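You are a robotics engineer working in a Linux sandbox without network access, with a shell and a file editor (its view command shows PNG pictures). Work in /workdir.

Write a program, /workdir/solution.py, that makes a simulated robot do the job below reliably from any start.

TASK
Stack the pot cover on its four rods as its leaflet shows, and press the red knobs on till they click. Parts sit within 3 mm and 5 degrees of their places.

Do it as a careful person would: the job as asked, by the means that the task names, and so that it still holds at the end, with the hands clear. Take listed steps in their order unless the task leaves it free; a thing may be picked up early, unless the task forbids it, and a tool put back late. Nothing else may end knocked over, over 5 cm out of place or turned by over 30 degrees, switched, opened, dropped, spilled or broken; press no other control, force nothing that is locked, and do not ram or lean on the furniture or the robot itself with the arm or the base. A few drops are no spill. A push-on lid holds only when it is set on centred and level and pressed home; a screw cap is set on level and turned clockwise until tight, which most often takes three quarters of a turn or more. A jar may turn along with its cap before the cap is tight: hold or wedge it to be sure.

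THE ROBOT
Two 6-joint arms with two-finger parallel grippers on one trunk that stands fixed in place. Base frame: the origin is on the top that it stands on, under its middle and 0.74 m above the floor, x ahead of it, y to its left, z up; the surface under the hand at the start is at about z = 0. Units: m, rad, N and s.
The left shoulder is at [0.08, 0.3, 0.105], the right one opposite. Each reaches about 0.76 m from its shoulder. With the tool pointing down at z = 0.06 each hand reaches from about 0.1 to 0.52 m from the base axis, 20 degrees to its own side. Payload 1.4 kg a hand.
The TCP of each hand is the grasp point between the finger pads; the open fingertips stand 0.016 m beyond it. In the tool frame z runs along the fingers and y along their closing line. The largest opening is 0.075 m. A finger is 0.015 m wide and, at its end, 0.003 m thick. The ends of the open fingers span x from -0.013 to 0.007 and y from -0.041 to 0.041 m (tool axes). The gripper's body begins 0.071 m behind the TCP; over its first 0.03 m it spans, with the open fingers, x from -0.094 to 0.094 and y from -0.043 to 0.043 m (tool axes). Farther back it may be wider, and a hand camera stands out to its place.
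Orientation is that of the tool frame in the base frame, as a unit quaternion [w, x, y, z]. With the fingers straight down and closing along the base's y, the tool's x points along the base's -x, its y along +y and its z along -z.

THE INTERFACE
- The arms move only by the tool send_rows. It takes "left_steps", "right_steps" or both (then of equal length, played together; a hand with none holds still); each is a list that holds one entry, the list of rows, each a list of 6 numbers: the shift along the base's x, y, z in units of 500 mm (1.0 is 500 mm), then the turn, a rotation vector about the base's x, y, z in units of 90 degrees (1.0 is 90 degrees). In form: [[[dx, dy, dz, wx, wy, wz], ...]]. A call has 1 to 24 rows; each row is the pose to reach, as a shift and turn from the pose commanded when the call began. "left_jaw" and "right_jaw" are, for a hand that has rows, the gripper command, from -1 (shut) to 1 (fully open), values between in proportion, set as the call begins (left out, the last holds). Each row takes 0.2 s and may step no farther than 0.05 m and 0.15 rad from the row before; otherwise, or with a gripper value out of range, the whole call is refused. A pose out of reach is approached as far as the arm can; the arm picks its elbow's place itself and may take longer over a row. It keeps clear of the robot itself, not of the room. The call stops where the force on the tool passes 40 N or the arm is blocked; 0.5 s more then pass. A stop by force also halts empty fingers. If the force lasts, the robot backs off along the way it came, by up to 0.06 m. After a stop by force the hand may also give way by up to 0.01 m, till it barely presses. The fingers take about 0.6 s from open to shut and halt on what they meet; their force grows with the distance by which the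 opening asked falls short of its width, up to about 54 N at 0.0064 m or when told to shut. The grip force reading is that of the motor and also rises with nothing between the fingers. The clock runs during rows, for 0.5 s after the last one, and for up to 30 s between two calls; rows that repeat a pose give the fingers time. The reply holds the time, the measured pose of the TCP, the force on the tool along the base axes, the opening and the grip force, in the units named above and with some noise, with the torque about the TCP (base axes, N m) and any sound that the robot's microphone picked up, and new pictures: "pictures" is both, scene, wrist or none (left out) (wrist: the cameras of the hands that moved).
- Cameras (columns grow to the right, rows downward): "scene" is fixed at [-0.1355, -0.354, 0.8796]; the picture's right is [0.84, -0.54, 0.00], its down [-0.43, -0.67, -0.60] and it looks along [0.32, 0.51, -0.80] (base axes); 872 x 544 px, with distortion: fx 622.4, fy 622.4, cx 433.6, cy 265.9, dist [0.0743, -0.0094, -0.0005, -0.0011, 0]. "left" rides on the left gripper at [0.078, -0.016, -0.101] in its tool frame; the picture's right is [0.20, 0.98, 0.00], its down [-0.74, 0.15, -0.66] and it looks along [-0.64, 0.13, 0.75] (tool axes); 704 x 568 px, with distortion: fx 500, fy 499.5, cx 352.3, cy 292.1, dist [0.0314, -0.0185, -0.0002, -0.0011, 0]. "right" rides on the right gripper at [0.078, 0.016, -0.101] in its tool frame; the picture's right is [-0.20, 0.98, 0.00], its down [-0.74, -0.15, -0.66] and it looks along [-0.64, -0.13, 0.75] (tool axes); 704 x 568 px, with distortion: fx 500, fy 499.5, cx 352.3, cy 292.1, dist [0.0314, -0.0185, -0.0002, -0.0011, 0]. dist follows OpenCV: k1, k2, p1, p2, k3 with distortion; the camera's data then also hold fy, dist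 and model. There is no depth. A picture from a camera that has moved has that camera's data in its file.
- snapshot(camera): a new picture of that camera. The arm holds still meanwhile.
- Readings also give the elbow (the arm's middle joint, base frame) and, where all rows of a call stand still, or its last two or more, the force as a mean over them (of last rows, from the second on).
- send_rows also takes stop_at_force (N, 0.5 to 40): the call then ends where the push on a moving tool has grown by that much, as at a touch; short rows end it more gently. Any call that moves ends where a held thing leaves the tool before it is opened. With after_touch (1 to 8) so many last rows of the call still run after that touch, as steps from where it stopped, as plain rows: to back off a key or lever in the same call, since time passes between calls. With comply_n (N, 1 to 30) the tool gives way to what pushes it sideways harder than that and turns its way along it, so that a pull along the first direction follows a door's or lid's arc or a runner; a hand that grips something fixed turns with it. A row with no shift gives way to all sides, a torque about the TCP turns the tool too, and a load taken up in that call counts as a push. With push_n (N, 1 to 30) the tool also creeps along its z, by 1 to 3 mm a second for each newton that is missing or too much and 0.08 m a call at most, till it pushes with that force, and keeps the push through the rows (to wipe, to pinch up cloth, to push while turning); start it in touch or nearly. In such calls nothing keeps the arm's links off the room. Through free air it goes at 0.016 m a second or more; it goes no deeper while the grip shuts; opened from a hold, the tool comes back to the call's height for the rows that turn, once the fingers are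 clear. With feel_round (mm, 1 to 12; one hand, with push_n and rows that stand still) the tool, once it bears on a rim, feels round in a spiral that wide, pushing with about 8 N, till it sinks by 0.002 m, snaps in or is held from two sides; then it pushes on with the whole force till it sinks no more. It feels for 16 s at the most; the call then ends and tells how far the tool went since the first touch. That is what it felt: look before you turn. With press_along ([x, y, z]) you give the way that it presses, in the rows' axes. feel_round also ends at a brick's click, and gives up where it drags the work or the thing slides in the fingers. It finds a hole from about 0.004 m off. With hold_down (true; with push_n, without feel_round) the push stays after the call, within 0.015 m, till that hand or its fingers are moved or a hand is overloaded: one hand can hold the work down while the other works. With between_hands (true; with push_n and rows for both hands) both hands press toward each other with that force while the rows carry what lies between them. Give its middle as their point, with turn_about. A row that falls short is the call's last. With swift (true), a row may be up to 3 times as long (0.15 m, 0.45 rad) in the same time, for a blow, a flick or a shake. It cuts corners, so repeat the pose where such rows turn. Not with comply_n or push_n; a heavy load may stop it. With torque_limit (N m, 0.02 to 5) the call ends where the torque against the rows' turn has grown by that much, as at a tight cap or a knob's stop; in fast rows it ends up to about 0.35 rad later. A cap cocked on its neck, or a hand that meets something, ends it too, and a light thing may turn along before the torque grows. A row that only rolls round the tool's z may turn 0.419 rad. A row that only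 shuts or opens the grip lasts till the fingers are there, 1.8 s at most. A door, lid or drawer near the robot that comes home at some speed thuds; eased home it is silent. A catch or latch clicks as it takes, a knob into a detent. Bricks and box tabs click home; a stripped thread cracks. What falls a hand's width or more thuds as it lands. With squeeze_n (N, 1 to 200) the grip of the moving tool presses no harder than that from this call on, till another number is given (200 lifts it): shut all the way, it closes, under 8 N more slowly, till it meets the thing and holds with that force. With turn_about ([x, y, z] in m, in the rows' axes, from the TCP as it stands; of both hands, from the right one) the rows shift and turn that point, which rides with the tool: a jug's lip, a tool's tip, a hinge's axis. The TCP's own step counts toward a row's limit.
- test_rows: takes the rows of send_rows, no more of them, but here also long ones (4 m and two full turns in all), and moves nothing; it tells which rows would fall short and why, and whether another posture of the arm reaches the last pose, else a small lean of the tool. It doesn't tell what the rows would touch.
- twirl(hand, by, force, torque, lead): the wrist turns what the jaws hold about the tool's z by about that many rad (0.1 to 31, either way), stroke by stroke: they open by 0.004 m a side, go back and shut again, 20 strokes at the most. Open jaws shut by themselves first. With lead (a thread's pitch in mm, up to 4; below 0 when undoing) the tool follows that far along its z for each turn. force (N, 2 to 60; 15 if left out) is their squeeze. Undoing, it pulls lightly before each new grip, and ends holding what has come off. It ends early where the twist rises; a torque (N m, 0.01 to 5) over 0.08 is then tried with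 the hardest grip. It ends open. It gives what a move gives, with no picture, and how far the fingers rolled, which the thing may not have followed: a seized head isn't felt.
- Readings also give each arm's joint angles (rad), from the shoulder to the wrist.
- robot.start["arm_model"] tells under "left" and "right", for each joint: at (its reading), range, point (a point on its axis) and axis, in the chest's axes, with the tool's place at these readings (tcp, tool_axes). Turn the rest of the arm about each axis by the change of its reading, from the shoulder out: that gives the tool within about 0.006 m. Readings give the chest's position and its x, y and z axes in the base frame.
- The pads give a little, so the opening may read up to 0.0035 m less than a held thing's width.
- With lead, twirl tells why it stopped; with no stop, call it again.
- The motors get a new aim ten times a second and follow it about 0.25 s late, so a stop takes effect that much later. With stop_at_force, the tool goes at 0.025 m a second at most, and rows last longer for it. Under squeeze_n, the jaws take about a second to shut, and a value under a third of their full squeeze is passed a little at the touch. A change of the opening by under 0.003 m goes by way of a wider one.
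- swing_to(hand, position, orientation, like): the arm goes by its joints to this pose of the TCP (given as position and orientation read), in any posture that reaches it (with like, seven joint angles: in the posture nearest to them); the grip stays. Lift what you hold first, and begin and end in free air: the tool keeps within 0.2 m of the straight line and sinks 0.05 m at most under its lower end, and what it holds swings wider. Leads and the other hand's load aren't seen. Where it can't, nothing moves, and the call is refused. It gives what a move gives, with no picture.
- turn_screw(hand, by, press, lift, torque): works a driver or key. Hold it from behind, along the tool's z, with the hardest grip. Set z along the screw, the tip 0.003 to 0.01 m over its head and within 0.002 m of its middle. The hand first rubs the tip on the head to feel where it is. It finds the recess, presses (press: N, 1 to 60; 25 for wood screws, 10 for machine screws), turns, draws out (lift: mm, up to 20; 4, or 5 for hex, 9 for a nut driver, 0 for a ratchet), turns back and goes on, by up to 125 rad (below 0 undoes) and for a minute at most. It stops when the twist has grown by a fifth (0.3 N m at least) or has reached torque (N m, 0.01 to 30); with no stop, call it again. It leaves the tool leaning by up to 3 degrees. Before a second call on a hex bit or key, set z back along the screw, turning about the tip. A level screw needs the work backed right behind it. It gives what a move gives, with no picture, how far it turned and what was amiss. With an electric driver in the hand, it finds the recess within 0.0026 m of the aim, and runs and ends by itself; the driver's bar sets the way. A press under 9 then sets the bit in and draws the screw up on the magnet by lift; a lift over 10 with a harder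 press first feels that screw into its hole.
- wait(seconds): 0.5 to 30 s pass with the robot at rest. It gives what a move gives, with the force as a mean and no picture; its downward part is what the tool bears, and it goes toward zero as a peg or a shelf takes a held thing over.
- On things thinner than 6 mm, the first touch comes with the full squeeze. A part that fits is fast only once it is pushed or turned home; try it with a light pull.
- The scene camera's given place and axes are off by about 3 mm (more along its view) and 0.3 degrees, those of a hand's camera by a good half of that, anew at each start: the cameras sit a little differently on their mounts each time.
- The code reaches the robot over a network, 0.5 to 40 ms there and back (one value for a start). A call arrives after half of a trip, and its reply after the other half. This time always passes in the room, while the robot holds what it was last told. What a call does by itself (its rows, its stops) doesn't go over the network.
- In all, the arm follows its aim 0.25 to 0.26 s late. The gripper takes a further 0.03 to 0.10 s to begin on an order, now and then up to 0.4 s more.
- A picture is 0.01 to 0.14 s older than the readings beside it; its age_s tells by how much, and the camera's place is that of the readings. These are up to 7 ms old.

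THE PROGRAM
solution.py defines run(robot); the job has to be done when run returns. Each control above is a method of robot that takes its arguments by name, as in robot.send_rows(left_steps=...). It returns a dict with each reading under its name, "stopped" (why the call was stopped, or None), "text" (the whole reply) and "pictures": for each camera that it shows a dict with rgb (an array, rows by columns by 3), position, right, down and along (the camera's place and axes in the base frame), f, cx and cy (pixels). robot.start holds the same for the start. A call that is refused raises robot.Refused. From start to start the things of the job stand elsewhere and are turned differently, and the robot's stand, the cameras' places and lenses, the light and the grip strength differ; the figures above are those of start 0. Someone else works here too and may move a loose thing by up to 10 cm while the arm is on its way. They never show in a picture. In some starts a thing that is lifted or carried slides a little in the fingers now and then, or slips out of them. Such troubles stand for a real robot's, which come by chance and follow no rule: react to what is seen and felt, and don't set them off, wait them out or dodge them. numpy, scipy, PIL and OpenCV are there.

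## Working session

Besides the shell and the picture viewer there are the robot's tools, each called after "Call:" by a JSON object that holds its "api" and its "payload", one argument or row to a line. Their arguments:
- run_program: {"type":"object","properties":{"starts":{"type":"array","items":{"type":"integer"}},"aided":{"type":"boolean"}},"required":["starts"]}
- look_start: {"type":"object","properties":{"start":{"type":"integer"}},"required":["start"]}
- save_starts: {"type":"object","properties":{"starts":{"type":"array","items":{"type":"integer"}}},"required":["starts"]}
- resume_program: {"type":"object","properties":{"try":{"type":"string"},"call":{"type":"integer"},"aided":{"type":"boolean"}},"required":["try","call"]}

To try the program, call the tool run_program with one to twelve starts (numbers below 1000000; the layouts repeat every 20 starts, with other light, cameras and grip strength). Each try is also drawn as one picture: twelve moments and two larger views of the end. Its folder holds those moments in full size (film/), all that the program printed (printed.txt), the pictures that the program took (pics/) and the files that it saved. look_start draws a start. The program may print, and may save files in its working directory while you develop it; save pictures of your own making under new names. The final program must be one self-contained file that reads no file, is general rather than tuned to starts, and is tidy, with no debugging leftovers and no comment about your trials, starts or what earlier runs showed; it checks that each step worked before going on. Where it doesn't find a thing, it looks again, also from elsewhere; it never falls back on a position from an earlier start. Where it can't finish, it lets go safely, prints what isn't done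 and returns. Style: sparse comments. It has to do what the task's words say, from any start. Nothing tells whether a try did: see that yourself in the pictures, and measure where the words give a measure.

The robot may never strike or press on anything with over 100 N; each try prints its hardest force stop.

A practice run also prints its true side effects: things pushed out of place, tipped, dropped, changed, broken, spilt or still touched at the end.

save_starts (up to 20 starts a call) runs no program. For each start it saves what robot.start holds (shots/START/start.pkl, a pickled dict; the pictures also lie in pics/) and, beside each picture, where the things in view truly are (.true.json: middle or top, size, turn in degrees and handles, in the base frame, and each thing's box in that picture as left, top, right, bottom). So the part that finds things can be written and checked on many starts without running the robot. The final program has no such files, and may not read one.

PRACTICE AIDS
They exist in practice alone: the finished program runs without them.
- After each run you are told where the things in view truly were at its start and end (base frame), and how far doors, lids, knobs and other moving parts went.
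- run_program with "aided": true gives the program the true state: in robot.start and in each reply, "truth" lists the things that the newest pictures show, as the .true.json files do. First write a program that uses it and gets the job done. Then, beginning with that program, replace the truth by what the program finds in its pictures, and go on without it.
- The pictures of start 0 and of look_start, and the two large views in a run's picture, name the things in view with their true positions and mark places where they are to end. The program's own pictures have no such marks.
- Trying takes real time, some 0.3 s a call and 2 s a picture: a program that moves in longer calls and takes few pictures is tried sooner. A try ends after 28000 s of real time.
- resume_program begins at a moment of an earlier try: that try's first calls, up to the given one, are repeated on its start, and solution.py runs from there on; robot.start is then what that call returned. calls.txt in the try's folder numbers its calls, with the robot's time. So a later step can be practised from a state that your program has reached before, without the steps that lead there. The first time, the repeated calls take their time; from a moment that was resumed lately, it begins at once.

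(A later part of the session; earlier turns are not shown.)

```bash
cd /workdir && cat src/45_parts.py src/50_world.py
```

```text
# ---------------------------------------------------------------- slats and knobs

KNOB_RADIUS = 0.013
KNOB_HALF = 0.0135
KNOB_BARREL = 0.015
KNOB_HOLE = 0.004


def knob_surface(rings, count):
    rise = np.linspace(0, 0.48 * np.pi, rings)
    dome = 2 * KNOB_HALF - KNOB_BARREL
    profile = [(KNOB_RADIUS, -KNOB_HALF), *zip(KNOB_RADIUS * np.cos(rise), KNOB_HALF - dome * (1 - np.sin(rise)))]
    return np.vstack([ring([0, 0, z], r, count)[:, :3] for r, z in profile])


KNOB_SURFACE = knob_surface(12, 48)


def knob_outline(eye):
    along = unit(-eye)
    across = unit(np.cross(along, [0.36, 0.48, 0.8]))
    flat = (KNOB_SURFACE - eye) @ np.c_[across, np.cross(along, across), along]
    flat = flat[:, :2] / flat[:, 2:]
    hull = cv2.convexHull((1000 * flat).astype(np.float32), returnPoints=False)[:, 0]
    hull = np.r_[hull, hull[0]]
    length = np.r_[0, np.cumsum(np.linalg.norm(np.diff(flat[hull], axis=0), axis=1))]
    length /= length[-1]
    before, here, after = (np.array([np.interp((np.arange(56) / 56 + d) % 1, length, column)
                                     for column in KNOB_SURFACE[hull].T]).T for d in (-0.01, 0, 0.01))
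    edges = [np.c_[here, unit(after - before), np.full(len(here), STEP)]]
    if unit(eye + KNOB_HALF * Z)[2] < -0.15:
        edges.append(ring(-KNOB_HALF * Z, KNOB_HOLE, 12))
    return np.vstack(edges)


def slat_edges():
    found = []
    for axis, a, b in itertools.product(range(3), (-1, 1), (-1, 1)):
        ends = [np.roll([end, a, b], axis) * SLAT_HALF for end in (-1, 1)]
        found.append((np.roll([0, a, b], axis), segment(*ends, 9 if axis else 22)))
    return found


SLAT_EDGES = slat_edges()


def bar_outline(eye):
    facing = np.sign(eye) * (np.abs(eye) > SLAT_HALF)
    return np.vstack([points for faces, points in SLAT_EDGES if (faces * facing > 0).any()])


def slat_outline(eye):
    top = np.sign(eye[2]) * SLAT_HALF[2]
    holes = [np.array([x, 0, top]) for x in (-ROD_SPAN, ROD_SPAN)]
    return np.vstack([bar_outline(eye)] + [ring(hole, HOLE_RADIUS, 14) for hole in holes
                                           if unit(eye - hole)[2] * np.sign(top) > 0.15])


def likeness(rgb, kind):
    """From 0 to 1, how well colours match a kind of part."""
    r, g, b = rgb[..., 0], rgb[..., 1], rgb[..., 2]
    if kind == 'red':
        margin = np.minimum((r - g) / (r + 12) - 0.36, (r + b - 2 * g) / (r + 12) - 0.2)
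    elif kind == 'yellow':
        margin = np.minimum((2 * g - b - r) / (r + 12) - 0.13, (r - g) / (r + 12) + 0.08)
    elif kind == 'blue':
        margin = (b - r) / (b + 12) - 0.3
    else:
        most = np.maximum(np.maximum(r, g), b)
        margin = np.minimum(0.34 - (most - np.minimum(np.minimum(r, g), b)) / (most + 12), (most - 80) / 200)
    return np.clip(0.5 + margin / 0.14, 0, 1)


class Part:
    def __init__(self, kind, pose, match=0.0, sharpness=0.0):
        self.kind, self.pose = kind, pose
        self.match, self.sharpness = match, sharpness
        self.is_knob = kind == 'red'
        self.name = 'knob' if self.is_knob else kind + ' slat'
        self.half = np.array([KNOB_RADIUS, KNOB_RADIUS, KNOB_HALF]) if self.is_knob else SLAT_HALF
        self.outline = knob_outline if self.is_knob else slat_outline
        self.failures = []

    @property
    def skin(self):
        return knob_surface(4, 12) if self.is_knob else skin([Box(np.eye(4), self.half).corners()], 0.011)

    def box(self):
        return Box(self.pose, self.half)

    def tilt(self):
        return np.arccos(np.clip(self.pose[2, 2] if self.is_knob else abs(self.pose[2, 2]), -1, 1))

    def colour_share(self, view, solids=()):
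        """How much of it the view shows, and how much of that has its colour."""
        grid = np.array(list(itertools.product(np.linspace(-1, 1, 3 if self.is_knob else 15), (-1, 0, 1), (-1, 1))))
        points = carry(self.pose, grid * self.half * ([0.45] * 3 if self.is_knob else [0.95, 0.5, 0.5]))
        seen = view.shows(points, solids)
        if not seen.any():
            return 0.0, 0.0
        return seen.mean(), likeness(sample(view.image, view.project(points[seen])), self.kind).mean()


def hole_evidence(views, pose, solids):
    """Above 0 where the faces across the pose's z show holes, below 0 where they show none."""
    total = 0.0
    for view, x in itertools.product(views, (-ROD_SPAN, ROD_SPAN)):
        eye = carry(inv(pose), [view.eye])[0]
        hole = np.array([x, 0, np.sign(eye[2]) * SLAT_HALF[2]])
        points = carry(pose, np.vstack([ring(hole, r, 10)[:, :3] for r in (0.0018, 0.009)]))
        breadth = unit(eye - hole)[2] * np.sign(eye[2]) * 2 * HOLE_RADIUS * view.scale(points[0])
        if breadth > 1.5 and view.shows(points[:10], solids).all():
            light = sample(view.image, view.project(points)).max(1) + 5
            total += min(breadth, 10) * np.clip((0.8 - np.median(light[:10]) / np.median(light[10:])) / 0.2, -1, 1)
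    return total


def rested(world, pose, points):
    points = carry(pose, points)
    return shift((world.ground(points) - points[:, 2]).max() * Z) @ pose


def leanings(world, pose, points):
    """The pose lying level and, where it overhangs the board's edge, leaning from it."""
    poses = [rested(world, pose, points)]
    local = carry(inv(world.floor) @ pose, points)[:, :2] - BOARD_MIDDLE
    outside = np.abs(local) - BOARD_HALF
    if outside.max(1).min() < 0.004 and outside.mean(0).max() > -0.008:
        k = outside.mean(0).argmax()
        edge = np.cross(Z, world.floor[:3, k] * np.sign(local[0, k]))
        reach = outside[:, k].max()
        angle = np.arcsin(min(BOARD_TOP / max(reach, 1e-3), 0.55))
        poses += [rested(world, nudged(pose, np.r_[0, 0, 0, angle * edge]), points),
                  shift(-BOARD_TOP * Z * (poses[0][2, 3] > 0.02)) @ poses[0]]
    return poses


def slat_guesses(view, world, kind, near):
    """Places and headings at which a bar of the kind's colour stands out."""
    plan = Plan(0.004) if near is None else Plan(0.004, near[:2] - 0.24, near[:2] + 0.24)
    if kind == 'white':
        image, z = np.log(view.image.min(2) + 20), 0.035
    else:
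        image, z = likeness(view.image, kind), 0.024
    flat, inside = plan.flatten(view, cv2.GaussianBlur(image, (0, 0), 1.0), z)
    flat = cv2.GaussianBlur(flat, (0, 0), 0.8)
    inside &= world.open_to_parts(plan.xy)
    yaws, scores = np.arange(0, 180, 6) * DEG, []
    for yaw in yaws:
        u, v = about(Z, yaw)[:2, :2].T
        line = plan.along(flat, np.linspace(-0.018, 0.018, 5)[:, None] * u)
        bar = plan.along(line, [-0.007 * v, 0 * v, 0.007 * v])
        sides = [plan.along(line, [s * (0.022 if kind == 'white' else 0.03) * v]) for s in (-1, 1)]
        rise = np.minimum(bar - sides[0], bar - sides[1]) + 0.15 * (2 * bar - sides[0] - sides[1])
        ends = plan.along(flat, [0.075 * u, -0.075 * u]) - plan.along(flat, [0.092 * u, -0.092 * u])
        scores.append(plan.along(np.tanh(2 * rise), [-0.055 * u, 0 * u, 0.055 * u]) + 0.4 * np.tanh(2 * ends))
    best = np.max(scores, 0) * inside
    peaks = np.argwhere((best == ndimage.maximum_filter(best, 13)) & (best > 0.25))
    peaks = sorted(map(tuple, peaks), key=lambda p: -best[p])
    guesses = [shift([*plan.xy[p], z]) @ about(Z, yaws[np.argmax([s[p] for s in scores])]) for p in peaks]
    spine = np.linspace(-0.07, 0.07, 9)[:, None] * X
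    return [g for g in guesses if view.shows(carry(g, spine)).mean() > 0.5][:6 if kind == 'white' else 4]


def fit_slat(view, world, kind, starts, solids):
    """The slat that best explains the edges round the starting poses, or None."""
    cov = np.diag([0.012, 0.012, 0.002, 0.05, 0.05, 0.08]) ** 2 + view.doubt(starts[0][:3, 3])
    pixels = view.scale(starts[0][:3, 3]) / 1000
    found = []
    for start, yaw in itertools.product(starts, np.array([-4, 0, 4]) * DEG):
        pose = nudged(start, np.r_[0, 0, 0, 0, 0, yaw])
        edges, _ = edges_in_view(view, bar_outline, pose, solids)
        if len(edges) > 25:
            for score, move in view.best_shifts(edges, 16 * pixels, 3):
                spot = view.at_height(view.project(pose[:3, 3]) + move, pose[2, 3])
                moved = shift(spot - pose[:3, 3]) @ pose
                found.append((score + 0.3 * Part(kind, moved).colour_share(view, solids)[1], moved))
    reaches = np.maximum(np.array([4, 3, 2, 1.5, 1, 1]) * pixels, 2)
    fits = [Fit([view], bar_outline, pose, pose, cov, reaches, solids)
            for _, pose in sorted(found, key=lambda f: -f[0])[:5]]
    if not fits or max(fit.match for fit in fits) < 0.3:
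        return None
    pose = max(fits, key=lambda fit: fit.match).pose
    rolled = pose @ about(X, np.pi / 2)
    evidence = [hole_evidence([view], p, solids) for p in (pose, rolled)]
    pose = (pose, rolled)[int(evidence[1] > evidence[0])]
    fit = Fit([view], slat_outline, pose, pose, cov, reaches[2:], solids)
    part = Part(kind, fit.pose, fit.match, pixels * fit.share ** 2)
    part.info = (fit.match, fit.share, *evidence, part.colour_share(view, solids)[1])
    if fit.match < (0.45 if max(evidence) > 2 else 0.6) or fit.share < 0.5 or max(evidence) < -2:
        return None
    return part if part.colour_share(view, solids)[1] > (0.4 if kind == 'white' else 0.6) else None


def knob_guesses(view, world):
    """Middles of the red blobs that have a knob's size."""
    red = ndimage.binary_fill_holes(likeness(view.image, 'red') > 0.5)
    depth = cv2.distanceTransform(np.pad(red, 1).astype(np.uint8), cv2.DIST_L2, 5)[1:-1, 1:-1].copy()
    guesses = []
    while depth.max() > 3:
        v, u = np.unravel_index(depth.argmax(), depth.shape)
        radius = depth[v, u]
        cv2.circle(depth, (int(u), int(v)), int(1.3 * radius) + 1, 0, -1)
        spot = view.at_height([u, v], BOARD_TOP + KNOB_HALF)
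        if 0.6 < radius / (KNOB_RADIUS * view.scale(spot)) < 1.6 and world.open_to_parts(spot[:2]):
            guesses.append((u, v))
    return guesses


def fit_knob(views, world, middle, solids):
    """The knob, upright or lying, that best explains the blob round a pixel of the first view."""
    view = views[0]
    starts = []
    for level in (FLOOR_TOP, BOARD_TOP, 0):
        spot = view.at_height(middle, level + KNOB_HALF)
        if (np.abs(world.ground(ring(spot, 0.012, 8)[:, :3]) - level) < 1e-4).any():
            starts += [(shift(spot), 0.002)] + [(shift(spot) @ about(Z, a) @ about(Y, np.pi / 2), 0.3)
                                                for a in np.arange(8) * np.pi / 4]
    if not starts:
        return None
    pixels = view.scale(starts[0][0][:3, 3]) / 1000
    reaches = np.maximum(np.array([4, 3, 2, 1.2, 0.8]) * pixels, 2)
    fits = []
    for pose, swing in starts:
        cov = np.diag([0.006, 0.006, 0.002] + [swing] * 3) ** 2 + view.doubt(pose[:3, 3])
        fit = Fit(views, knob_outline, pose, pose, cov, reaches, solids)
        fits.append((fit.match + 0.05 * (swing < 0.1), fit))
    fit = max(fits, key=lambda f: f[0])[1]
    part = Part('red', fit.pose, fit.match, pixels * fit.share ** 2)
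    part.info = (fit.match, fit.share, fits[0][1].match, part.colour_share(view, solids)[1])
    return part if fit.match > 0.4 and fit.share > 0.5 and part.colour_share(view, solids)[1] > 0.6 else None


def find_parts(view, world, kind, near=None):
    solids = world.screens(world.loose)
    if kind == 'red':
        guesses = [g for g in knob_guesses(view, world)
                   if near is None or np.linalg.norm(view.at_height(g, near[2]) - near) < 0.16]
        found = [fit_knob([view], world, guess, solids) for guess in guesses]
    else:
        points = Part(kind, None).skin
        found = []
        for guess in slat_guesses(view, world, kind, near):
            middle = view.project(guess[:3, 3] - (0.012 if kind == 'white' else 0) * Z)
            starts = [shift(view.at_height(middle, pose[2, 3]) - pose[:3, 3]) @ pose
                      for pose in leanings(world, guess, points)]
            found.append(fit_slat(view, world, kind, starts, solids))
    parts = []
    for part in sorted(filter(None, found), key=lambda p: -p.match):
        if all(other.box().distance(part.pose[:3, 3]) > 0.004 for other in parts + world.stacked):
            parts.append(part)
    return parts
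# ---------------------------------------------------------------- the robot's shape and the room

def slab(x0, y0, z0, x1, y1, z1):
    """Corners of the solid between a rectangle at z0 and another at z1."""
    return np.array([[(x0, x1)[k][i], (y0, y1)[k][j], (z0, z1)[k]]
                     for i, j, k in itertools.product((0, 1), repeat=3)], float)


# Sections through a finger: z, x from, x to, thickness.
FINGER = ((0.016, -0.004, 0.004, 0.003), (0.005, -0.0125, 0.005, 0.005), (-0.02, -0.032, 0.005, 0.0095),
          (-0.044, -0.060, 0.006, 0.018), (-0.057, -0.094, 0.006, 0.026), (-0.071, -0.094, 0.006, 0.026))


def hand_solids(opening, side):
    """The fingers, the body, the camera's stalk and the camera, in the tool frame."""
    w, y = opening / 2, -0.016 * side
    finger = [slab(a[1:3], (w, w + a[3]), a[0], b[1:3], (w, w + b[3]), b[0]) for a, b in zip(FINGER, FINGER[1:])]
    rest = [Box.spanning([-0.088, -0.044, -0.095], [0.0, 0.044, -0.065]),
            Box.spanning([-0.02, y / 2 - 0.012, -0.125], [0.075, y / 2 + 0.012, -0.106]),
            Box.spanning([0.068, y - 0.016, -0.126], [0.103, y + 0.016, -0.092])]
    return np.array([part * [1, s, 1] for part in finger for s in (1, -1)] + [box.corners() for box in rest])


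def skin(solids, spacing):
    """Points over the faces of the solids."""
    points = []
    for a, b, c, d in np.asarray(solids)[:, FACES].reshape(-1, 4, 3):
        u, v = (np.linspace(0, 1, int(max(np.linalg.norm(e), np.linalg.norm(f)) / spacing) + 2)
                for e, f in ((b - a, c - d), (d - a, c - b)))
        u, v = u[:, None, None], v[None, :, None]
        points.append(((a + u * (b - a)) * (1 - v) + (d + u * (c - d)) * v).reshape(-1, 3))
    return np.unique(np.vstack(points).round(5), axis=0)


def beam(a, b, radius):
    along = unit(b - a)
    across = unit(np.cross(along, Z) + 1e-6 * Y)
    pose = shift((a + b) / 2)
    pose[:3, :3] = np.c_[along, across, np.cross(along, across)]
    return Box(pose, [np.linalg.norm(b - a) / 2 + radius, radius, radius])


def distance_to_segment(points, a, b):
    d = (b - a)[..., None, :]
    offset = points - a[..., None, :]
    t = np.clip(np.sum(offset * d, -1) / np.sum(d * d, -1), 0, 1)
    return np.linalg.norm(offset - t[..., None] * d, axis=-1)


def clearance(points, radii, boxes, cap=0.04):
    """For each set of points, the least distance to the table top and the boxes."""
    points = points.astype(np.float32)
    room = np.minimum((points[..., 2] - radii).min(-1), cap)
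    low, high = points.min(1) - np.max(radii), points.max(1) + np.max(radii)
    for box in boxes:
        corners = box.corners()
        near = np.maximum(corners.min(0) - high, low - corners.max(0)).max(1) < room
        if near.any():
            room[near] = np.minimum(room[near], (box.distance(points[near]) - radii).min(-1))
    return room


class World:
    """What is known of the room: the fixtures, the loose parts and the parts in place."""

    MAST = [Box.spanning([-0.3, -0.055, 0], [0.055, 0.055, 0.12]),
            Box.spanning([-0.3, -0.04, 0], [0.03, 0.04, 1.0])]
    BOUNDS = [Box.spanning([-1, 0.70, 0], [1, 1, 1]), Box.spanning([0.76, -1, 0], [1, 1, 1])]

    def __init__(self):
        self.floor = None
        self.loose = []
        self.stacked = []

    def board(self):
        return Box.spanning([*BOARD_MIDDLE - BOARD_HALF, 0], [*BOARD_MIDDLE + BOARD_HALF, BOARD_TOP], self.floor)

    def leaflet(self):
        foot = self.floor @ shift([BOARD_MIDDLE[0] + BOARD_HALF[0] + 0.004, 0, 0]) @ about(Y, 25 * DEG)
        return Box.spanning([0, -0.29, -0.02], [0.1, 0.29, 0.30], foot)

    def cover(self):
        return [Box(self.floor @ box.pose, box.half) for box in [FLOOR_BOX] + ROD_BOXES]

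    def parts(self, without=()):
        return [part.box() for part in self.loose + self.stacked if part not in without]

    def obstacles(self, without=()):
        if self.floor is None:
            return self.MAST + self.BOUNDS
        return self.MAST + self.BOUNDS + [self.board(), self.leaflet()] + self.cover() + self.parts(without)

    def screens(self, without=()):
        return [box.corners() for box in self.cover() + self.parts(without) + self.MAST[:1]]

    def ground(self, points):
        local = (points[..., :2] - self.floor[:2, 3]) @ self.floor[:2, :2]
        return np.maximum(BOARD_TOP * (np.abs(local - BOARD_MIDDLE) < BOARD_HALF).all(-1),
                          FLOOR_TOP * (np.abs(local) < FLOOR_HALF).all(-1))

    def open_to_parts(self, xy):
        """False behind the leaflet's foot, where its drawings would pass for parts."""
        local = (xy - self.floor[:2, 3]) @ self.floor[:2, :2]
        behind = (local[..., 0] > BOARD_MIDDLE[0] + BOARD_HALF[0] + 0.015)
        return ~behind & (xy[..., 0] > -0.05) & (np.abs(xy[..., 1]) < 0.8)
```

```bash
cd /workdir && cat src/60_arm.py src/70_plan.py
```

```text
# ---------------------------------------------------------------- an arm

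OPEN = 0.075
LINK_RADII = (0.042, 0.040, 0.050, 0.036, 0.040, 0.032, 0.036)


class Trouble(Exception):
    """A step did not go as it should."""


class Arm:
    def __init__(self, robot, name, world):
        self.robot, self.name, self.world = robot, name, world
        self.side = 1 if name == 'left' else -1
        self.chain = Chain(robot.start['arm_model'][name], np.array(robot.start['chest position']))
        self.calibration = Calibration(self.chain)
        self.other = None
        self.held = None
        self.in_hand = None
        self.skins = {}
        self.read(robot.start)
        self.command = self.reading
        self.calibration.note_mount(inv(self.reading) @ given_pose(robot.start['pictures'][name]))
        self.rest = np.array([self.side * 0.8, -0.35, 1.75, 1.45, 0, 0])

    def read(self, reply):
        self.reply = reply
        self.reading = self.chain.pose(self.chain.angles(reply[self.name + '_joint angles']))
        self.reading[:3, 3] = reply[self.name + '_position']
        self.q = self.chain.solve(self.reading)[0]
        self.opening = reply[self.name + '_gripper_width']
        self.force = np.array(reply.get(self.name + '_mean force', reply[self.name + '_force']))

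    @property
    def pose(self):
        return self.calibration.tool(self.q)

    def bones(self, q):
        """Ends of the links, from the foot to the hand, and of the wrist's motor."""
        joints = self.chain.joints(q)
        frame = about(Z, q[..., 0]) @ about(Y, q[..., 1:4].sum(-1) - np.pi)
        shoulder, elbow, knuckle, wrist = np.moveaxis(joints, -2, 0)
        crook = elbow + 0.05 * np.cross(unit(knuckle - elbow), frame[..., :3, 1])
        palm = wrist - 0.055 * (frame @ about(X, q[..., 4]))[..., :3, 2]
        foot = np.broadcast_to(self.chain.base * [1, 1, 0], shoulder.shape)
        return [(foot, shoulder), (shoulder, elbow), (elbow, crook), (crook, knuckle), (knuckle, wrist),
                (wrist, palm), (wrist, wrist + 0.07 * frame[..., :3, 0])]

    def links(self, q):
        return [beam(a, b, r) for (a, b), r in zip(self.bones(q), LINK_RADII)]

    def at_rest(self):
        hand = Box.spanning([-0.1, -0.07, -0.13], [0.11, 0.07, 0.02], self.chain.pose(self.rest))
        return self.links(self.rest) + [hand]

    def solids(self):
        return [box.corners() for box in self.links(self.q)] + list(
            carry(self.pose, hand_solids(self.opening, self.side)))

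    def room(self, q, opening, load=None, without=(), cap=0.04):
        """Clearance of the arm and its load at each of the joint readings, the other arm at rest."""
        key = round(opening, 3)
        if key not in self.skins:
            self.skins[key] = skin(hand_solids(key, self.side), 0.013)
        local = self.skins[key]
        margins = np.clip(0.1 * (FINGER[0][0] - local[:, 2]), 0, 0.005)
        if load is not None:
            local, margins = np.vstack([local, load]), np.r_[margins, np.zeros(len(load))]
        hand = carry(self.calibration.tool(q), local)
        bones = self.bones(q)
        counts = (6, 2, 7, 2, 2, 2)
        balls = np.concatenate([np.linspace(a, b, n + 1, axis=1)[:, 1:] for (a, b), n in zip(bones[1:], counts)], 1)
        boxes = self.world.obstacles(without) + self.other.at_rest()
        own = [distance_to_segment(hand[:, ::4], *bone).min(1) - 0.055 for bone in bones[:2]]
        return np.minimum.reduce([clearance(hand, margins, boxes, cap),
                                  clearance(balls, np.repeat(LINK_RADII[1:], counts) + 0.01, boxes, cap)] + own)

    def load(self):
        return None if self.held is None else carry(self.in_hand, self.held.skin)

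    def rows(self, poses):
        return [(gap(self.command, np.array(poses)) / ([0.5] * 3 + [np.pi / 2] * 3)).tolist()]

    def send(self, poses, opening=None, **options):
        """Plays the poses, given as the motors read them."""
        if opening is not None:
            options[self.name + '_jaw'] = float(np.clip(2 * opening / OPEN - 1, -1, 1))
        reply = self.robot.send_rows(**{self.name + '_steps': self.rows(poses)}, **options)
        self.read(reply)
        self.other.read(reply)
        self.command = self.reading if reply['stopped'] else poses[-1]
        return reply

    def follow(self, poses, opening=None, **options):
        """Plays poses through free air and checks that the arm got there."""
        for chunk in np.array_split(poses, -(-len(poses) // 24)):
            reply = self.send(chunk, opening, **options)
            if reply['stopped']:
                raise Trouble(f'the {self.name} arm was stopped: {reply["stopped"]}')
        miss = gap(self.command, self.reading)
        if np.linalg.norm(miss[:3]) > 0.008 or np.linalg.norm(miss[3:]) > 0.05:
            self.command = self.reading
            raise Trouble(f'the {self.name} arm fell short')
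        self.command = nudged(self.command, 0.15 * miss)

    def spaced(self, corners, step=0.042):
        """Joint readings along a path, one for each row."""
        fine = np.vstack([np.linspace(a, b, 25) for a, b in zip(corners, corners[1:])])
        poses = self.chain.pose(fine)
        d = gap(poses[:-1], poses[1:])
        length = np.r_[0, np.cumsum(np.maximum(np.linalg.norm(d[:, :3], axis=1),
                                               np.linalg.norm(d[:, 3:], axis=1) / 3))]
        marks = np.linspace(0, length[-1], int(length[-1] / step) + 2)[1:]
        return np.array([np.interp(marks, length, column) for column in fine.T]).T

    def route(self, goal, opening=None):
        """The shortest path found that keeps clear, or the clearest one."""
        start = np.clip(self.chain.solve(self.command)[0], *self.chain.limits)
        width, load = max(self.opening, opening or 0), self.load()
        ends = self.room(np.array([start, goal]), width, load)
        random = np.random.default_rng(0)
        paths = [[start, goal]]
        for k in range(120):
            spread = np.array([0.3, 0.25, 0.25, 0.3, 0.3, 0.5]) * random.uniform(0.1, 1.2)
            lift = np.array([0, -0.35, -0.15, -0.1, 0, 0]) * random.uniform(0.1, 1.5)
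            vias = [start + f * (goal - start) + lift + spread * random.normal(size=6)
                    for f in ((0.5,), (0.15, 0.85), (0.0, 1.0))[k % 3]]
            paths.append([start, *np.clip(vias, self.chain.limits[0] + 0.1, self.chain.limits[1] - 0.1), goal])
        best = (-np.inf, None)
        for path in sorted(paths, key=lambda p: np.linalg.norm(np.diff(p, axis=0), axis=1).sum()):
            q = self.spaced(path, 0.02)
            poses = self.chain.pose(q)
            solved, slack = self.chain.solve(poses)
            if np.abs(solved - q).max() > 1e-3 or (slack[2:] < 0).any():
                continue
            gone = np.arange(1, len(q) + 1)
            need = np.minimum(0.025, np.minimum(ends[0] + 0.003 * gone, ends[1] + 0.003 * gone[::-1]) - 0.005)
            spare = (self.room(q, width, load) - need).min()
            if spare > best[0]:
                best = (spare, path)
            if spare >= 0:
                break
        if best[0] < -0.015:
            raise Trouble(f'no clear way for the {self.name} arm')
        return best[1]

    def travel(self, goal, opening=None):
        self.other.park()
        self.follow(self.chain.pose(self.spaced(self.route(goal, opening))), opening)

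    def park(self):
        if np.abs(self.rest - self.q).max() > 0.05:
            self.follow(self.chain.pose(self.spaced(self.route(self.rest))))

    def straight(self, aim, step=0.02):
        d = gap(self.command, aim)
        count = int(max(np.linalg.norm(d[:3]), np.linalg.norm(d[3:]) / 3) / step) + 1
        return np.array([nudged(self.command, d * k / count) for k in range(1, count + 1)])

    def aim(self, true):
        return self.chain.pose(self.calibration.solve(true)[0])

    def glide(self, true, step=0.02, opening=None):
        self.follow(self.straight(self.aim(true), step), opening)

    def settle(self, true, within=0.0004):
        """Leads the command on until friction lets the tool reach the pose."""
        for _ in range(4):
            miss = gap(self.pose, true)
            print('  settle', (miss * 1000).round(1))
            if np.linalg.norm(miss[:2]) < within and np.abs(miss[2:] * [0.3, 0.04, 0.04, 0.07]).max() < within:
                return
            self.send([nudged(self.command, miss)])

    def push(self, way, force, step=0.01):
        """Moves by a vector until the force has grown by that much."""
        return self.send(self.straight(shift(way) @ self.command, step), stop_at_force=force)

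    def grip(self, opening):
        return self.send([self.command], opening)

    def look(self):
        """A picture from the hand; where it shows the floor, it also improves the calibration."""
        picture = self.send([self.command], pictures='wrist')['pictures'][self.name]
        given = given_pose(picture)
        self.calibration.note_mount(inv(self.reading) @ given)
        pose, cov = self.calibration.expect(given)
        own = carry(inv(self.calibration.mount()), hand_solids(self.opening, self.side)[:-2])
        others = [box.corners() for box in self.links(self.q)[:2]] + self.other.solids()
        view = View(picture, pose, list(carry(pose, own)) + others)
        solids = [box.corners() for box in self.world.parts()]
        seen = locate_camera(view, self.world.floor, cov, solids)
        if seen is not None:
            self.calibration.learn(given, *seen)
        view.robot = list(carry(view.pose, own)) + others
        view.cov = self.calibration.expect(given)[1]
        print('  look', self.name, round(getattr(view, 'match', 0), 2), (gap(pose, view.pose) * 1000).round(1))
        return view

    def viewpoints(self, target, distances, slants=(0, 12, 24, 36, 48), bearing=(0, -0.27, 1)):
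        """Joint readings from which the camera sees the target past the fingers, and its poses."""
        bearing = unit(bearing)
        aside = about(unit(np.cross(bearing, Z)), angle_between(bearing, Z))
        ways = [(slant, azimuth) for slant in slants for azimuth in range(0, 360, 30 if slant else 360)]
        rays = np.array([about(Z, a * DEG) @ about(Y, s * DEG) @ about(Z, -a * DEG) @ DOWN for s, a in ways])
        frames = (rays[:, None] @ about(Z, np.arange(0, 360, 15) * DEG)).reshape(-1, 4, 4)
        cameras = np.concatenate([shift(target) @ frames @ shift(-d * Z) @ aside for d in distances])
        q, slack = self.calibration.solve(cameras @ inv(self.calibration.mount()), 0)
        usable = (slack > 0.12) & (np.abs(q[:, 4]) < 0.9)
        return q[usable], cameras[usable]

    def effort(self, q, start=None):
        return np.abs((q - (self.q if start is None else start)) * [1.3, 1, 1, 1, 1, 0.8]).max(-1)

    def first_clear(self, q, cost, need=0.03):
        order = np.argsort(cost)
        for batch in np.array_split(order, len(order) // 30 + 1):
            if len(batch):
                clear = batch[self.room(q[batch], OPEN, self.load()) >= need]
                if len(clear):
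                    return clear[0]
        return None
# ---------------------------------------------------------------- choosing grips

APPROACH = 0.045
HOVER = 0.005
OPENINGS = (0.054, 0.040)
RELEASE = 0.040
ROLL = 60 * DEG


class Grips:
    """The ways to hold a kind of part: tool poses in the part's frame, and their costs."""

    def __init__(self, is_knob):
        if is_knob:
            self.lean = np.array([-60, -50, -40, -30, -15, 0, 10, 20, 30, 40, 50, 60, 70]) * DEG
            pinch, pad = np.array([0, 0, -0.004]), [-0.002, 0, 0.0095]
            self.cost = 1.5 * (self.lean - 10 * DEG) ** 2
            self.spins = about(Z, np.arange(0, 360, 15) * DEG)
        else:
            self.lean, offset = np.array(list(itertools.product(np.arange(-16, 41, 8) * DEG, (0, -0.015, 0.015)))).T
            pinch, pad = offset[:, None] * X, [-0.004, 0, 0.005]
            self.cost = 2 * (self.lean - 14 * DEG) ** 2 + 30 * np.abs(offset)
            self.spins = about(Z, [0, np.pi])
        self.poses = shift(pinch) @ about(Y, -self.lean) @ DOWN @ shift(-np.array(pad))


GRIPS = {is_knob: Grips(is_knob) for is_knob in (False, True)}


class Move:
    """Take the part by a grip on one of its frames, and bring that frame to the goal."""

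    def __init__(self, cost, arm, part, frame, grip, opening, goal, seat=None):
        self.cost, self.arm, self.part = cost, arm, part
        self.frame, self.grip, self.opening = frame, grip, opening
        self.goal, self.seat = goal, seat


def upward(tool):
    """The way up between the fingers."""
    y = tool[..., :3, 1]
    return unit(Z - y * y[..., 2:])


def reach_cost(arm, tools, rise, passes=1):
    """Cost of the postures at the tool poses and above them; infinite out of reach."""
    cost = 0
    for height in (0, rise):
        q, slack = arm.calibration.solve(shift(height * upward(tools)) @ tools, passes)
        cost = cost + np.where(slack > 0.04, 2.5 * np.maximum(0.25 - slack, 0) + 0.3 * q[..., 4] ** 2
                               + 0.3 * np.maximum(q[..., 1] - 0.3, 0), np.inf)
    return cost


def access_cost(arm, tools, rise, opening, without=()):
    """As reach_cost, but also infinite where the hand would touch something on its way down."""
    cost = reach_cost(arm, tools, rise)
    for height in (0, 0.012, (0.012 + rise) / 2, rise):
        live = np.isfinite(cost)
        if live.any():
            q = arm.calibration.solve(shift(height * upward(tools[live])) @ tools[live])[0]
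            room = arm.room(q, opening, without=without, cap=0.013)
            cost[live] += np.where(room > 0.001, 25 * (0.013 - room) * (height > 0), np.inf)
    return cost


def face_up(part):
    """The part's frame, for a slat turned so that z is its uppermost face, and whether that has the holes."""
    if part.is_knob:
        return part.pose, True
    frames = part.pose @ about(X, np.arange(4) * np.pi / 2)
    k = frames[:, 2, 2].argmax()
    return frames[k], k % 2 == 0


def pick_options(arm, part):
    """For each grip: the least cost of taking the part by it, with the frame and the opening."""
    grips = GRIPS[part.is_knob]
    frame = face_up(part)[0]
    if part.is_knob:
        frames = frame @ about(Z, np.arctan2(frame[2, 1], frame[2, 0])) @ grips.spins
        extra = 3 * np.abs(frames[:, 2, 1])
    else:
        roll = np.arctan2(frame[2, 1], frame[2, 2])
        levelled = np.array([0, 0.5, 1]) * roll if abs(roll) > 0.1 else np.zeros(1)
        frames = ((frame @ about(X, -levelled))[:, None] @ grips.spins).reshape(-1, 4, 4)
        extra = 2 * np.abs(levelled).repeat(2)
    tools = frames[:, None] @ grips.poses
    cost = np.array([access_cost(arm, tools, APPROACH, opening, [part]) + extra[:, None] + 0.4 * k
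                     for k, opening in enumerate(OPENINGS)])
    for name, tool in part.failures:
        if name == arm.name:
            cost += 3 * np.exp(-np.sum(gap(tool, tools)[..., 3:] ** 2, -1) / 0.3)
    cost = cost.reshape(-1, len(grips.poses))
    wide, which = np.divmod(cost.argmin(0), len(frames))
    return cost.min(0), frames[which], np.array(OPENINGS)[wide]


def hover_height(seat):
    return ROD_TOP + HOVER + seat.half[2] - seat.pose[2, 3]


def seat_options(arm, seats):
    """For each grip: the least cost of bringing a part to a seat, with the goal and the seat."""
    grips = GRIPS[seats[0].is_knob]
    goals = np.concatenate([seat.pose @ grips.spins for seat in seats])
    cost = access_cost(arm, goals[:, None] @ grips.poses, hover_height(seats[0]) + 0.012, RELEASE) + grips.cost
    best = cost.argmin(0)
    return 1.5 * cost.min(0), goals[best], [seats[k // len(grips.spins)] for k in best]


def free_spots(world, part, spare):
    """Level poses for the part that have room round them."""
    xy = np.array(list(itertools.product(np.arange(0.13, 0.5, 0.03), np.arange(-0.54, 0.55, 0.03))))
    spots = shift(np.c_[xy, world.ground(xy) + part.half[2]])
    spots = (spots[:, None] @ about(Z, np.arange(0, 180, 180 if part.is_knob else 15) * DEG)).reshape(-1, 4, 4)
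    axis = np.linspace(-1, 1, 9)[:, None] * (part.half[0] - part.half[1]) * X
    rim = Box(np.eye(4), [0.045, 0.014 + spare, 0] if not part.is_knob else [0.02 + spare] * 3).corners()
    level = np.ptp(world.ground(carry(spots, rim)), axis=1) == 0
    level &= world.ground(carry(spots, 1.4 * axis)).max(1) < spots[:, 2, 3] - 0.01
    boxes = world.MAST + [world.leaflet()] + world.cover() + world.parts([part])
    room = np.min([box.distance(carry(spots, axis)).min(1) for box in boxes], 0)
    return spots[level & (room > 0.04 + spare)]


def resting_ways(part, holes_up):
    """Poses, from a spot, in which the hand may let go so that the part settles the right way up."""
    if part.is_knob:
        leans = np.array([0, -10, 10, -20, 20]) * DEG
        ways, cost = about(Y, leans), 4 * np.abs(leans)
    else:
        ways = about(X, [0] if holes_up else [-ROLL, ROLL])
        cost = np.zeros(len(ways))
    lift = -carry(ways, part.skin)[..., 2].min(1) - part.half[2]
    return shift(lift[:, None] * Z) @ ways, cost


def relay(world, arms, part, picks, seatings):
    """A move that lays the part down, the right way up, where it can be taken to a seat."""
    grips = GRIPS[part.is_knob]
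    holes_up = face_up(part)[1]
    spots = free_spots(world, part, 0.0 if part.tilt() < 0.6 else 0.015)
    spots = spots[apart(spots, part.pose) > (0.04 if part.tilt() < 0.6 else -1)]
    onward = []
    for arm in arms:
        cost = seatings[arm][0] + np.where(np.abs(grips.lean) < 35 * DEG, 0, np.inf)
        for g in np.argsort(cost)[:3]:
            if np.isfinite(cost[g]):
                tools = spots[:, None] @ grips.spins @ grips.poses[g]
                onward.append((arm, tools, reach_cost(arm, tools, APPROACH, 0).min(1) + cost[g]))
    detour = 12 + 10 * apart(spots, world.floor)
    value = np.minimum.reduce([detour] + [cost for _, _, cost in onward])
    ways, way_cost = resting_ways(part, holes_up)
    if part.tilt() < 0.6:
        ways, way_cost = ways[:1], way_cost[:1]
    goals = spots[:, None, None] @ grips.spins[::2 if part.is_knob else 1, None] @ ways
    options, costs = [], []
    for arm in arms:
        cost = picks[arm][0] + 0.3 * grips.cost
        for g in np.argsort(cost)[:5]:
            if np.isfinite(cost[g]):
                options.append((arm, g))
                costs.append(reach_cost(arm, goals @ grips.poses[g], APPROACH, 0) + cost[g] + way_cost
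                             + (value + apart(spots, part.pose))[:, None, None])
    best = None
    for (arm, g), cost in zip(options, costs):
        order = np.argsort(cost, axis=None)[:min(np.isfinite(cost).sum(), 1500)]
        for batch in np.array_split(order, len(order) // 60 + 1):
            index = np.unravel_index(batch, cost.shape)
            if not len(batch) or (best and cost[index][0] > best.cost - 0.3):
                break
            tools = goals[index] @ grips.poses[g]
            total = cost[index] + access_cost(arm, tools, APPROACH, RELEASE - 0.01 * (not holes_up), [part])
            total -= reach_cost(arm, tools, APPROACH, 0)
            for k in np.argsort(total)[:4]:
                if total[k] < (best.cost if best else np.inf):
                    s = index[0][k]
                    if not any(np.isfinite(access_cost(a, t[s], APPROACH, OPENINGS[0], [part])).any()
                               for a, t, _ in onward):
                        total[k] += detour[s] - value[s]
                    if not best or total[k] < best.cost:
                        best = Move(total[k], arm, part, picks[arm][1][g], grips.poses[g], picks[arm][2][g],
                                    goals[index][k])
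    return best


def plan_move(world, arms, parts, seats, busy=None):
    """The best next move for one of the parts: to a seat if possible, else to a better place."""
    grips = GRIPS[seats[0].is_knob]
    seatings = {arm: seat_options(arm, seats) for arm in arms}
    picks = {part: {arm: pick_options(arm, part) for arm in arms} for part in parts}
    moves = []
    for part, arm in itertools.product(parts, arms):
        (take, frames, openings), (put, goals, places) = picks[part][arm], seatings[arm]
        g = np.argmin(take + put)
        if face_up(part)[1] and np.isfinite(take[g] + put[g]):
            cost = take[g] + put[g] + 0.5 * (arm is not busy) - part.match
            moves.append(Move(cost, arm, part, frames[g], grips.poses[g], openings[g], goals[g], places[g]))
    if moves:
        return min(moves, key=lambda move: move.cost)
    for part in sorted(parts, key=lambda p: len(p.failures) - p.match):
        move = relay(world, arms, part, picks[part], seatings)
        if move:
            return move
    return None


def seats_of(world, kind):
    """Where the parts of a kind belong. The floor's grooves run along its y."""
    if kind == 'red':
        height = FLOOR_TOP + 6 * SLAT_HALF[2] + KNOB_HALF
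        return [Part(kind, world.floor @ shift([*corner * ROD_SPAN, height])) for corner in CORNERS]
    layer = LAYERS.index(kind)
    frame = world.floor @ about(Z, (layer + 1) * np.pi / 2)
    return [Part(kind, frame @ shift([0, side * ROD_SPAN, FLOOR_TOP + (2 * layer + 1) * SLAT_HALF[2]]))
            for side in (-1, 1)]
```

```bash
cd /workdir && cat dev/build.py dev/rec.py dev/e2.py dev/ed.py dev/u.py dev/tplan.py dev/t10.py; ls shots/0 shots/0/pics; cat shots/0/pics/000_scene.true.json | head -c 5000
```

```text
import glob,sys
src='\n\n'.join(open(f).read() for f in sorted(glob.glob('/workdir/src/*.py')))
open('/workdir/dev/lib.py','w').write(src)
if len(sys.argv)>1:
    open('/workdir/solution.py','w').write(src+''.join('\n\n'+open(f).read() for f in sys.argv[1:] if f!='-'))
import pickle, time
class Rec:
    """Development wrapper: logs every call."""
    def __init__(s, robot):
        s.r=robot; s.start=robot.start; s.Refused=robot.Refused; s.log=[]; s.t0=time.time(); s.wait=0
    def __getattr__(s,name):
        def call(**kw):
            t=time.time(); r=getattr(s.r,name)(**kw); s.wait+=time.time()-t
            s.log.append((name,kw,r,time.time()-t)); return r
        return call
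    def save(s,extra=None):
        pickle.dump((s.start,s.log,extra),open('log.pkl','wb'))
        print('real',round(time.time()-s.t0),'waiting',round(s.wait))
np.set_printoptions(precision=4,suppress=True,linewidth=200)
def run(robot):
    robot=Rec(robot);W=World()
    L,R=Arm(robot,'left',W),Arm(robot,'right',W);L.other=R;R.other=L
    W.floor=find_floor(View(robot.start['pictures']['scene']))
    extra=[]
    try:
        for a in(L,R): a.travel(a.rest)
        for a in (L,R):
            done=[]
            for k in range(4):
                q,cams=a.viewpoints(W.floor[:3,3]+[0,0,.05],(0.3,0.38))
                ok=a.chain.pose(q)[:,2,3]>0.14;ok&=(q[:,2]<2.55)&(np.abs(q[:,5])<1.9);q=q[ok]
                cost=a.effort(q) if not done else 0.2*a.effort(q)-np.min([np.linalg.norm((q-d)*[2,2,2,1.5,1.5,.7],axis=1) for d in done],0)
                i=a.first_clear(q,cost);done.append(q[i]);a.travel(q[i]);a.look()
            a.travel(a.rest)
        for T,op,ax in [(shift([.3,.2,.17])@about(Z,y)@about(Y,-.15)@DOWN,op,ax) for y,op,ax in[(0,.075,1),(0,0.028,1),(-1.57,.028,0),(-1.57,0.075,0),(-1.57,0.0,0)]]:
            q,sl=L.calibration.solve(T);print(q,sl);L.travel(q,op);L.send([L.command]*2)
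            for zz in (-0.04,-0.14)[:1+(op>.07)]:
                tgt=carry(T,[[-0.02,0,zz]])[0]
                q,cams=R.viewpoints(tgt,(0.28 if zz>-.1 else .4,),slants=(60,70,80,90,100,110),bearing=(0,-.25,1))
                ok=(q[:,2]<2.55)&(np.abs(q[:,5])<1.9);q=q[ok];cams=cams[ok]
                d=unit(cams[:,:3,3]-tgt);c=np.arccos(np.abs(d@T[:3,ax]).clip(0,1))
                i=R.first_clear(q,c+0.03*R.effort(q))
                R.travel(q[i]);p=robot.snapshot(camera='right')['pictures']['right']
                extra.append((p,R.calibration.expect(given_pose(p))[0],L.pose,L.opening,L.q))
            p=robot.snapshot(camera='left')['pictures']['left']
            extra.append((p,L.calibration.expect(given_pose(p))[0],L.pose,L.opening,L.q))
    finally:
        for a in(L,R): print(a.calibration.values.reshape(-1,6)*1000)
        robot.save(extra)
def sub(f,a,b):
    f='/workdir/src/'+f if '/' not in f else f
    s=open(f).read(); assert s.count(a)==1,(f,s.count(a),a[:80]); open(f,'w').write(s.replace(a,b))
def cut(f,a,b,new):
    f='/workdir/src/'+f if '/' not in f else f
    s=open(f).read(); i=s.index(a); j=s.index(b,i+1) if b else len(s); open(f,'w').write(s[:i]+new+s[j:])
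import numpy as np, cv2, pickle, json, glob, sys, os
sys.path.insert(0,'/workdir/dev')
np.set_printoptions(precision=4,suppress=True,linewidth=200)
def montage(ims,cols,path,scale=1):
    h=max(i.shape[0] for i in ims);w=max(i.shape[1] for i in ims)
    rows=(len(ims)+cols-1)//cols
    M=np.zeros((rows*h,cols*w,3),np.uint8)
    for k,i in enumerate(ims):
        if i.ndim==2: i=np.dstack([i]*3)
        M[k//cols*h:k//cols*h+i.shape[0],k%cols*w:k%cols*w+i.shape[1]]=i
    if scale!=1: M=cv2.resize(M,None,fx=scale,fy=scale,interpolation=cv2.INTER_AREA if scale<1 else cv2.INTER_CUBIC)
    cv2.imwrite(path,M[:,:,::-1])
def camRT(p):
    R=np.array([p['right'],p['down'],p['along']]).T
    u,_,v=np.linalg.svd(R); return u@v,np.array(p['position'])
def proj(p,X,R=None,t=None):
    if R is None: R,t=camRT(p)
    Y=(np.asarray(X)-t)@R
    x=Y[...,0]/Y[...,2];y=Y[...,1]/Y[...,2];k1,k2,p1,p2,k3=p['dist']
    r=x*x+y*y;g=1+k1*r+k2*r*r
    return np.stack([p['f']*(x*g+2*p1*x*y+p2*(r+2*x*x))+p['cx'],p['fy']*(y*g+p1*(r+2*y*y)+2*p2*x*y)+p['cy']],-1)
def line(im,a,b,c=(0,255,0)):
    if np.abs(np.r_[a,b]).max()<5000: cv2.line(im,tuple(int(round(v*16)) for v in a),tuple(int(round(v*16)) for v in b),c,1,cv2.LINE_AA,4)
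from u import *
from lib import *
import time
class R: pass
def world_of(s,rng,jit=0):
    r=R();r.start=pickle.load(open(f'shots/{s}/start.pkl','rb'));seen={}
    for c in ['scene','left','right']:
        for t in json.load(open(f'shots/{s}/pics/000_{c}.true.json'))['things']: seen[(t['name'],tuple(t['centre']))]=t
    W=World();A=[Arm(r,n,W) for n in('left','right')];A[0].other=A[1];A[1].other=A[0]
    W.floor=shift([*[t for t in seen.values() if t['name']=='pot cover floor'][0]['centre'][:2],0])
    for t in seen.values():
        T=shift(t['centre'])@about(Z,t['yaw']*DEG)
        if t['name']=='post knob': W.loose.append(Part('red',T@about(Z,rng.uniform(0,7))@about(Y,t['tilt']*DEG)))
        elif t['name'].endswith('slat'):
            p=Part(t['name'].split()[0],T)
            if t['tilt']==90: p.pose=T@about(X,np.pi/2)
            elif t['tilt']>0: p.pose=leanings(W,T,p.skin)[:2][-1]
            W.loose.append(p)
    return W,A
if __name__=='__main__':
  for s in eval(sys.argv[1]):
    W,A=world_of(s%20,np.random.default_rng(s));out=[];t0=time.time();busy=None
    for kind in LAYERS:
        seats=seats_of(W,kind)
        for it in range(12):
            parts=[p for p in W.loose if p.kind==kind]
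            if not parts: break
            m=plan_move(W,A,parts,seats,busy)
            if m is None: out.append('FAIL '+kind+str([p.pose[:3,3] for p in parts]));W.stacked+=seats;W.loose=[p for p in W.loose if p not in parts];break
            busy=m.arm
            lean=np.arctan2(m.grip[0,2],-m.grip[2,2])/DEG
            out.append(f"{kind[0] if m.seat else '*'+kind[0]}{m.arm.name[0].upper()}{lean:.0f}:{m.cost:.1f}")
            if m.seat: seats.remove(m.seat);W.stacked.append(m.seat);W.loose.remove(m.part)
            else:
                p=m.goal[:3,3];m.part.pose=shift([*p[:2],W.ground(p)+m.part.half[2]])@about(Z,np.arctan2(m.goal[1,0],m.goal[0,0]))
    print(s,round(time.time()-t0),' '.join(out),flush=True)
from u import *
from lib import *
import time
class R: pass
def draw(im,v,part):
    e,_=edges_in_view(v,part.outline,part.pose)
    for u in v.project(e[:,:3]): cv2.circle(im,tuple(u.round().astype(int)),0,(0,255,0),-1)
def score(parts,truth,off):
    out=[];used=set()
    for p in parts:
        c=[(np.linalg.norm(p.pose[:3,3]-off-t['centre']),i) for i,t in enumerate(truth) if t['name'].endswith(p.name)]
        d,i=min(c) if c else (9,0)
        if d>0.03: out.append(f'FALSE {p.kind} {p.pose[:3,3]} {np.round(p.info,2)}');continue
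        used.add(i)
        if d>0.005 or abs(p.tilt()/DEG-truth[i]['tilt'])>8: out.append(f"{p.kind} d={d*1000:.0f} tilt {p.tilt()/DEG:.0f}/{truth[i]['tilt']} {np.round(p.info,2)}")
    return out,used
if __name__=='__main__':
  ims=[]
  for s in range(20):
    r=R();r.start=st=pickle.load(open(f'shots/{s}/start.pkl','rb'))
    tr=json.load(open(f'shots/{s}/pics/000_scene.true.json'))['things']
    W=World();A=[Arm(r,n,W) for n in('left','right')]
    v=View(st['pictures']['scene'],robot=A[0].solids()+A[1].solids());W.floor=F=find_floor(v)
    locate_camera(v,F,np.diag([.005]*3+[.006]*3)**2)
    off=np.r_[F[:2,3]-[t for t in tr if t['name']=='pot cover floor'][0]['centre'][:2],0]
    t0=time.time()
    parts=sum((find_parts(v,W,k) for k in('yellow','blue','white','red')),[])
    out,used=score(parts,tr,off)
    miss=[t['name'][:5]+'%.1f'%v.shows(carry(shift(t['centre'])@about(Z,t['yaw']*DEG),np.linspace(-.5,.5,9)[:,None]*X*t['size'][0])).mean() for i,t in enumerate(tr) if i not in used and t['name'][-4:] in('slat','knob')]
    print(s,len(parts),round(time.time()-t0,1),'miss',miss,out)
shots/0:
pics
start.pkl

shots/0/pics:
000_left.json
000_left.png
000_left.true.json
000_right.json
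000_right.png
000_right.true.json
000_scene.json
000_scene.png
000_scene.true.json
{"time_s": 0.0, "things": [{"name": "yellow slat", "centre": [0.337, 0.317, 0.027], "size": [0.16, 0.028, 0.03], "yaw": -137.0, "tilt": 0, "foot_top_z": [0.012, 0.042], "box": [434, 159, 469, 231]}, {"name": "yellow slat", "centre": [0.434, -0.162, 0.027], "size": [0.16, 0.028, 0.03], "yaw": -10.0, "tilt": 0, "foot_top_z": [0.012, 0.042], "box": [625, 335, 710, 391]}, {"name": "blue slat", "centre": [0.44, 0.449, 0.027], "size": [0.16, 0.028, 0.03], "yaw": -175.0, "tilt": 0, "foot_top_z": [0.012, 0.042], "box": [424, 117, 494, 159]}, {"name": "blue slat", "centre": [0.156, -0.073, 0.023], "size": [0.16, 0.028, 0.03], "yaw": -162.0, "tilt": 6, "foot_top_z": [0.0, 0.046], "box": [453, 357, 533, 457]}, {"name": "white slat", "centre": [0.142, 0.444, 0.014], "size": [0.16, 0.028, 0.03], "yaw": -75.0, "tilt": 90, "foot_top_z": [0.0, 0.028], "box": [295, 167, 365, 223]}, {"name": "white slat", "centre": [0.228, -0.197, 0.027], "size": [0.16, 0.028, 0.03], "yaw": 179.0, "tilt": 0, "foot_top_z": [0.012, 0.042], "box": [535, 409, 638, 492]}, {"name": "post knob", "centre": [0.343, 0.528, 0.026], "size": [0.026, 0.026, 0.027], "yaw": 127.0, "tilt": 0, "foot_top_z": [0.012, 0.039], "box": [392, 123, 405, 139]}, {"name": "post knob", "centre": [0.204, 0.092, 0.026], "size": [0.026, 0.026, 0.027], "yaw": 9.0, "tilt": 0, "foot_top_z": [0.012, 0.039], "box": [451, 302, 467, 321]}, {"name": "post knob", "centre": [0.133, 0.003, 0.012], "size": [0.026, 0.026, 0.027], "yaw": 141.0, "tilt": 105, "foot_top_z": [-0.007, 0.031], "box": [440, 367, 461, 388]}, {"name": "post knob", "centre": [0.445, -0.09, 0.026], "size": [0.026, 0.026, 0.027], "yaw": -92.0, "tilt": 0, "foot_top_z": [0.012, 0.039], "box": [637, 316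, 656, 335]}, {"name": "slat board", "centre": [0.36, 0.15, 0.01], "size": [0.76, 0.32, 0.02], "yaw": -90.0, "tilt": 0, "foot_top_z": [0.0, 0.02], "box": [360, 106, 723, 489]}, {"name": "pot cover floor", "centre": [0.315, 0.15, 0.071], "size": [0.16, 0.16, 0.119], "yaw": -90.0, "tilt": 0, "foot_top_z": [0.012, 0.131], "box": [431, 178, 559, 314]}, {"name": "pot cover leaflet", "centre": [0.632, 0.117, 0.133], "size": [0.42, 0.193, 0.265], "yaw": -90.0, "tilt": 0, "foot_top_z": [0.0, 0.265], "box": [531, 13, 831, 309]}]}
```

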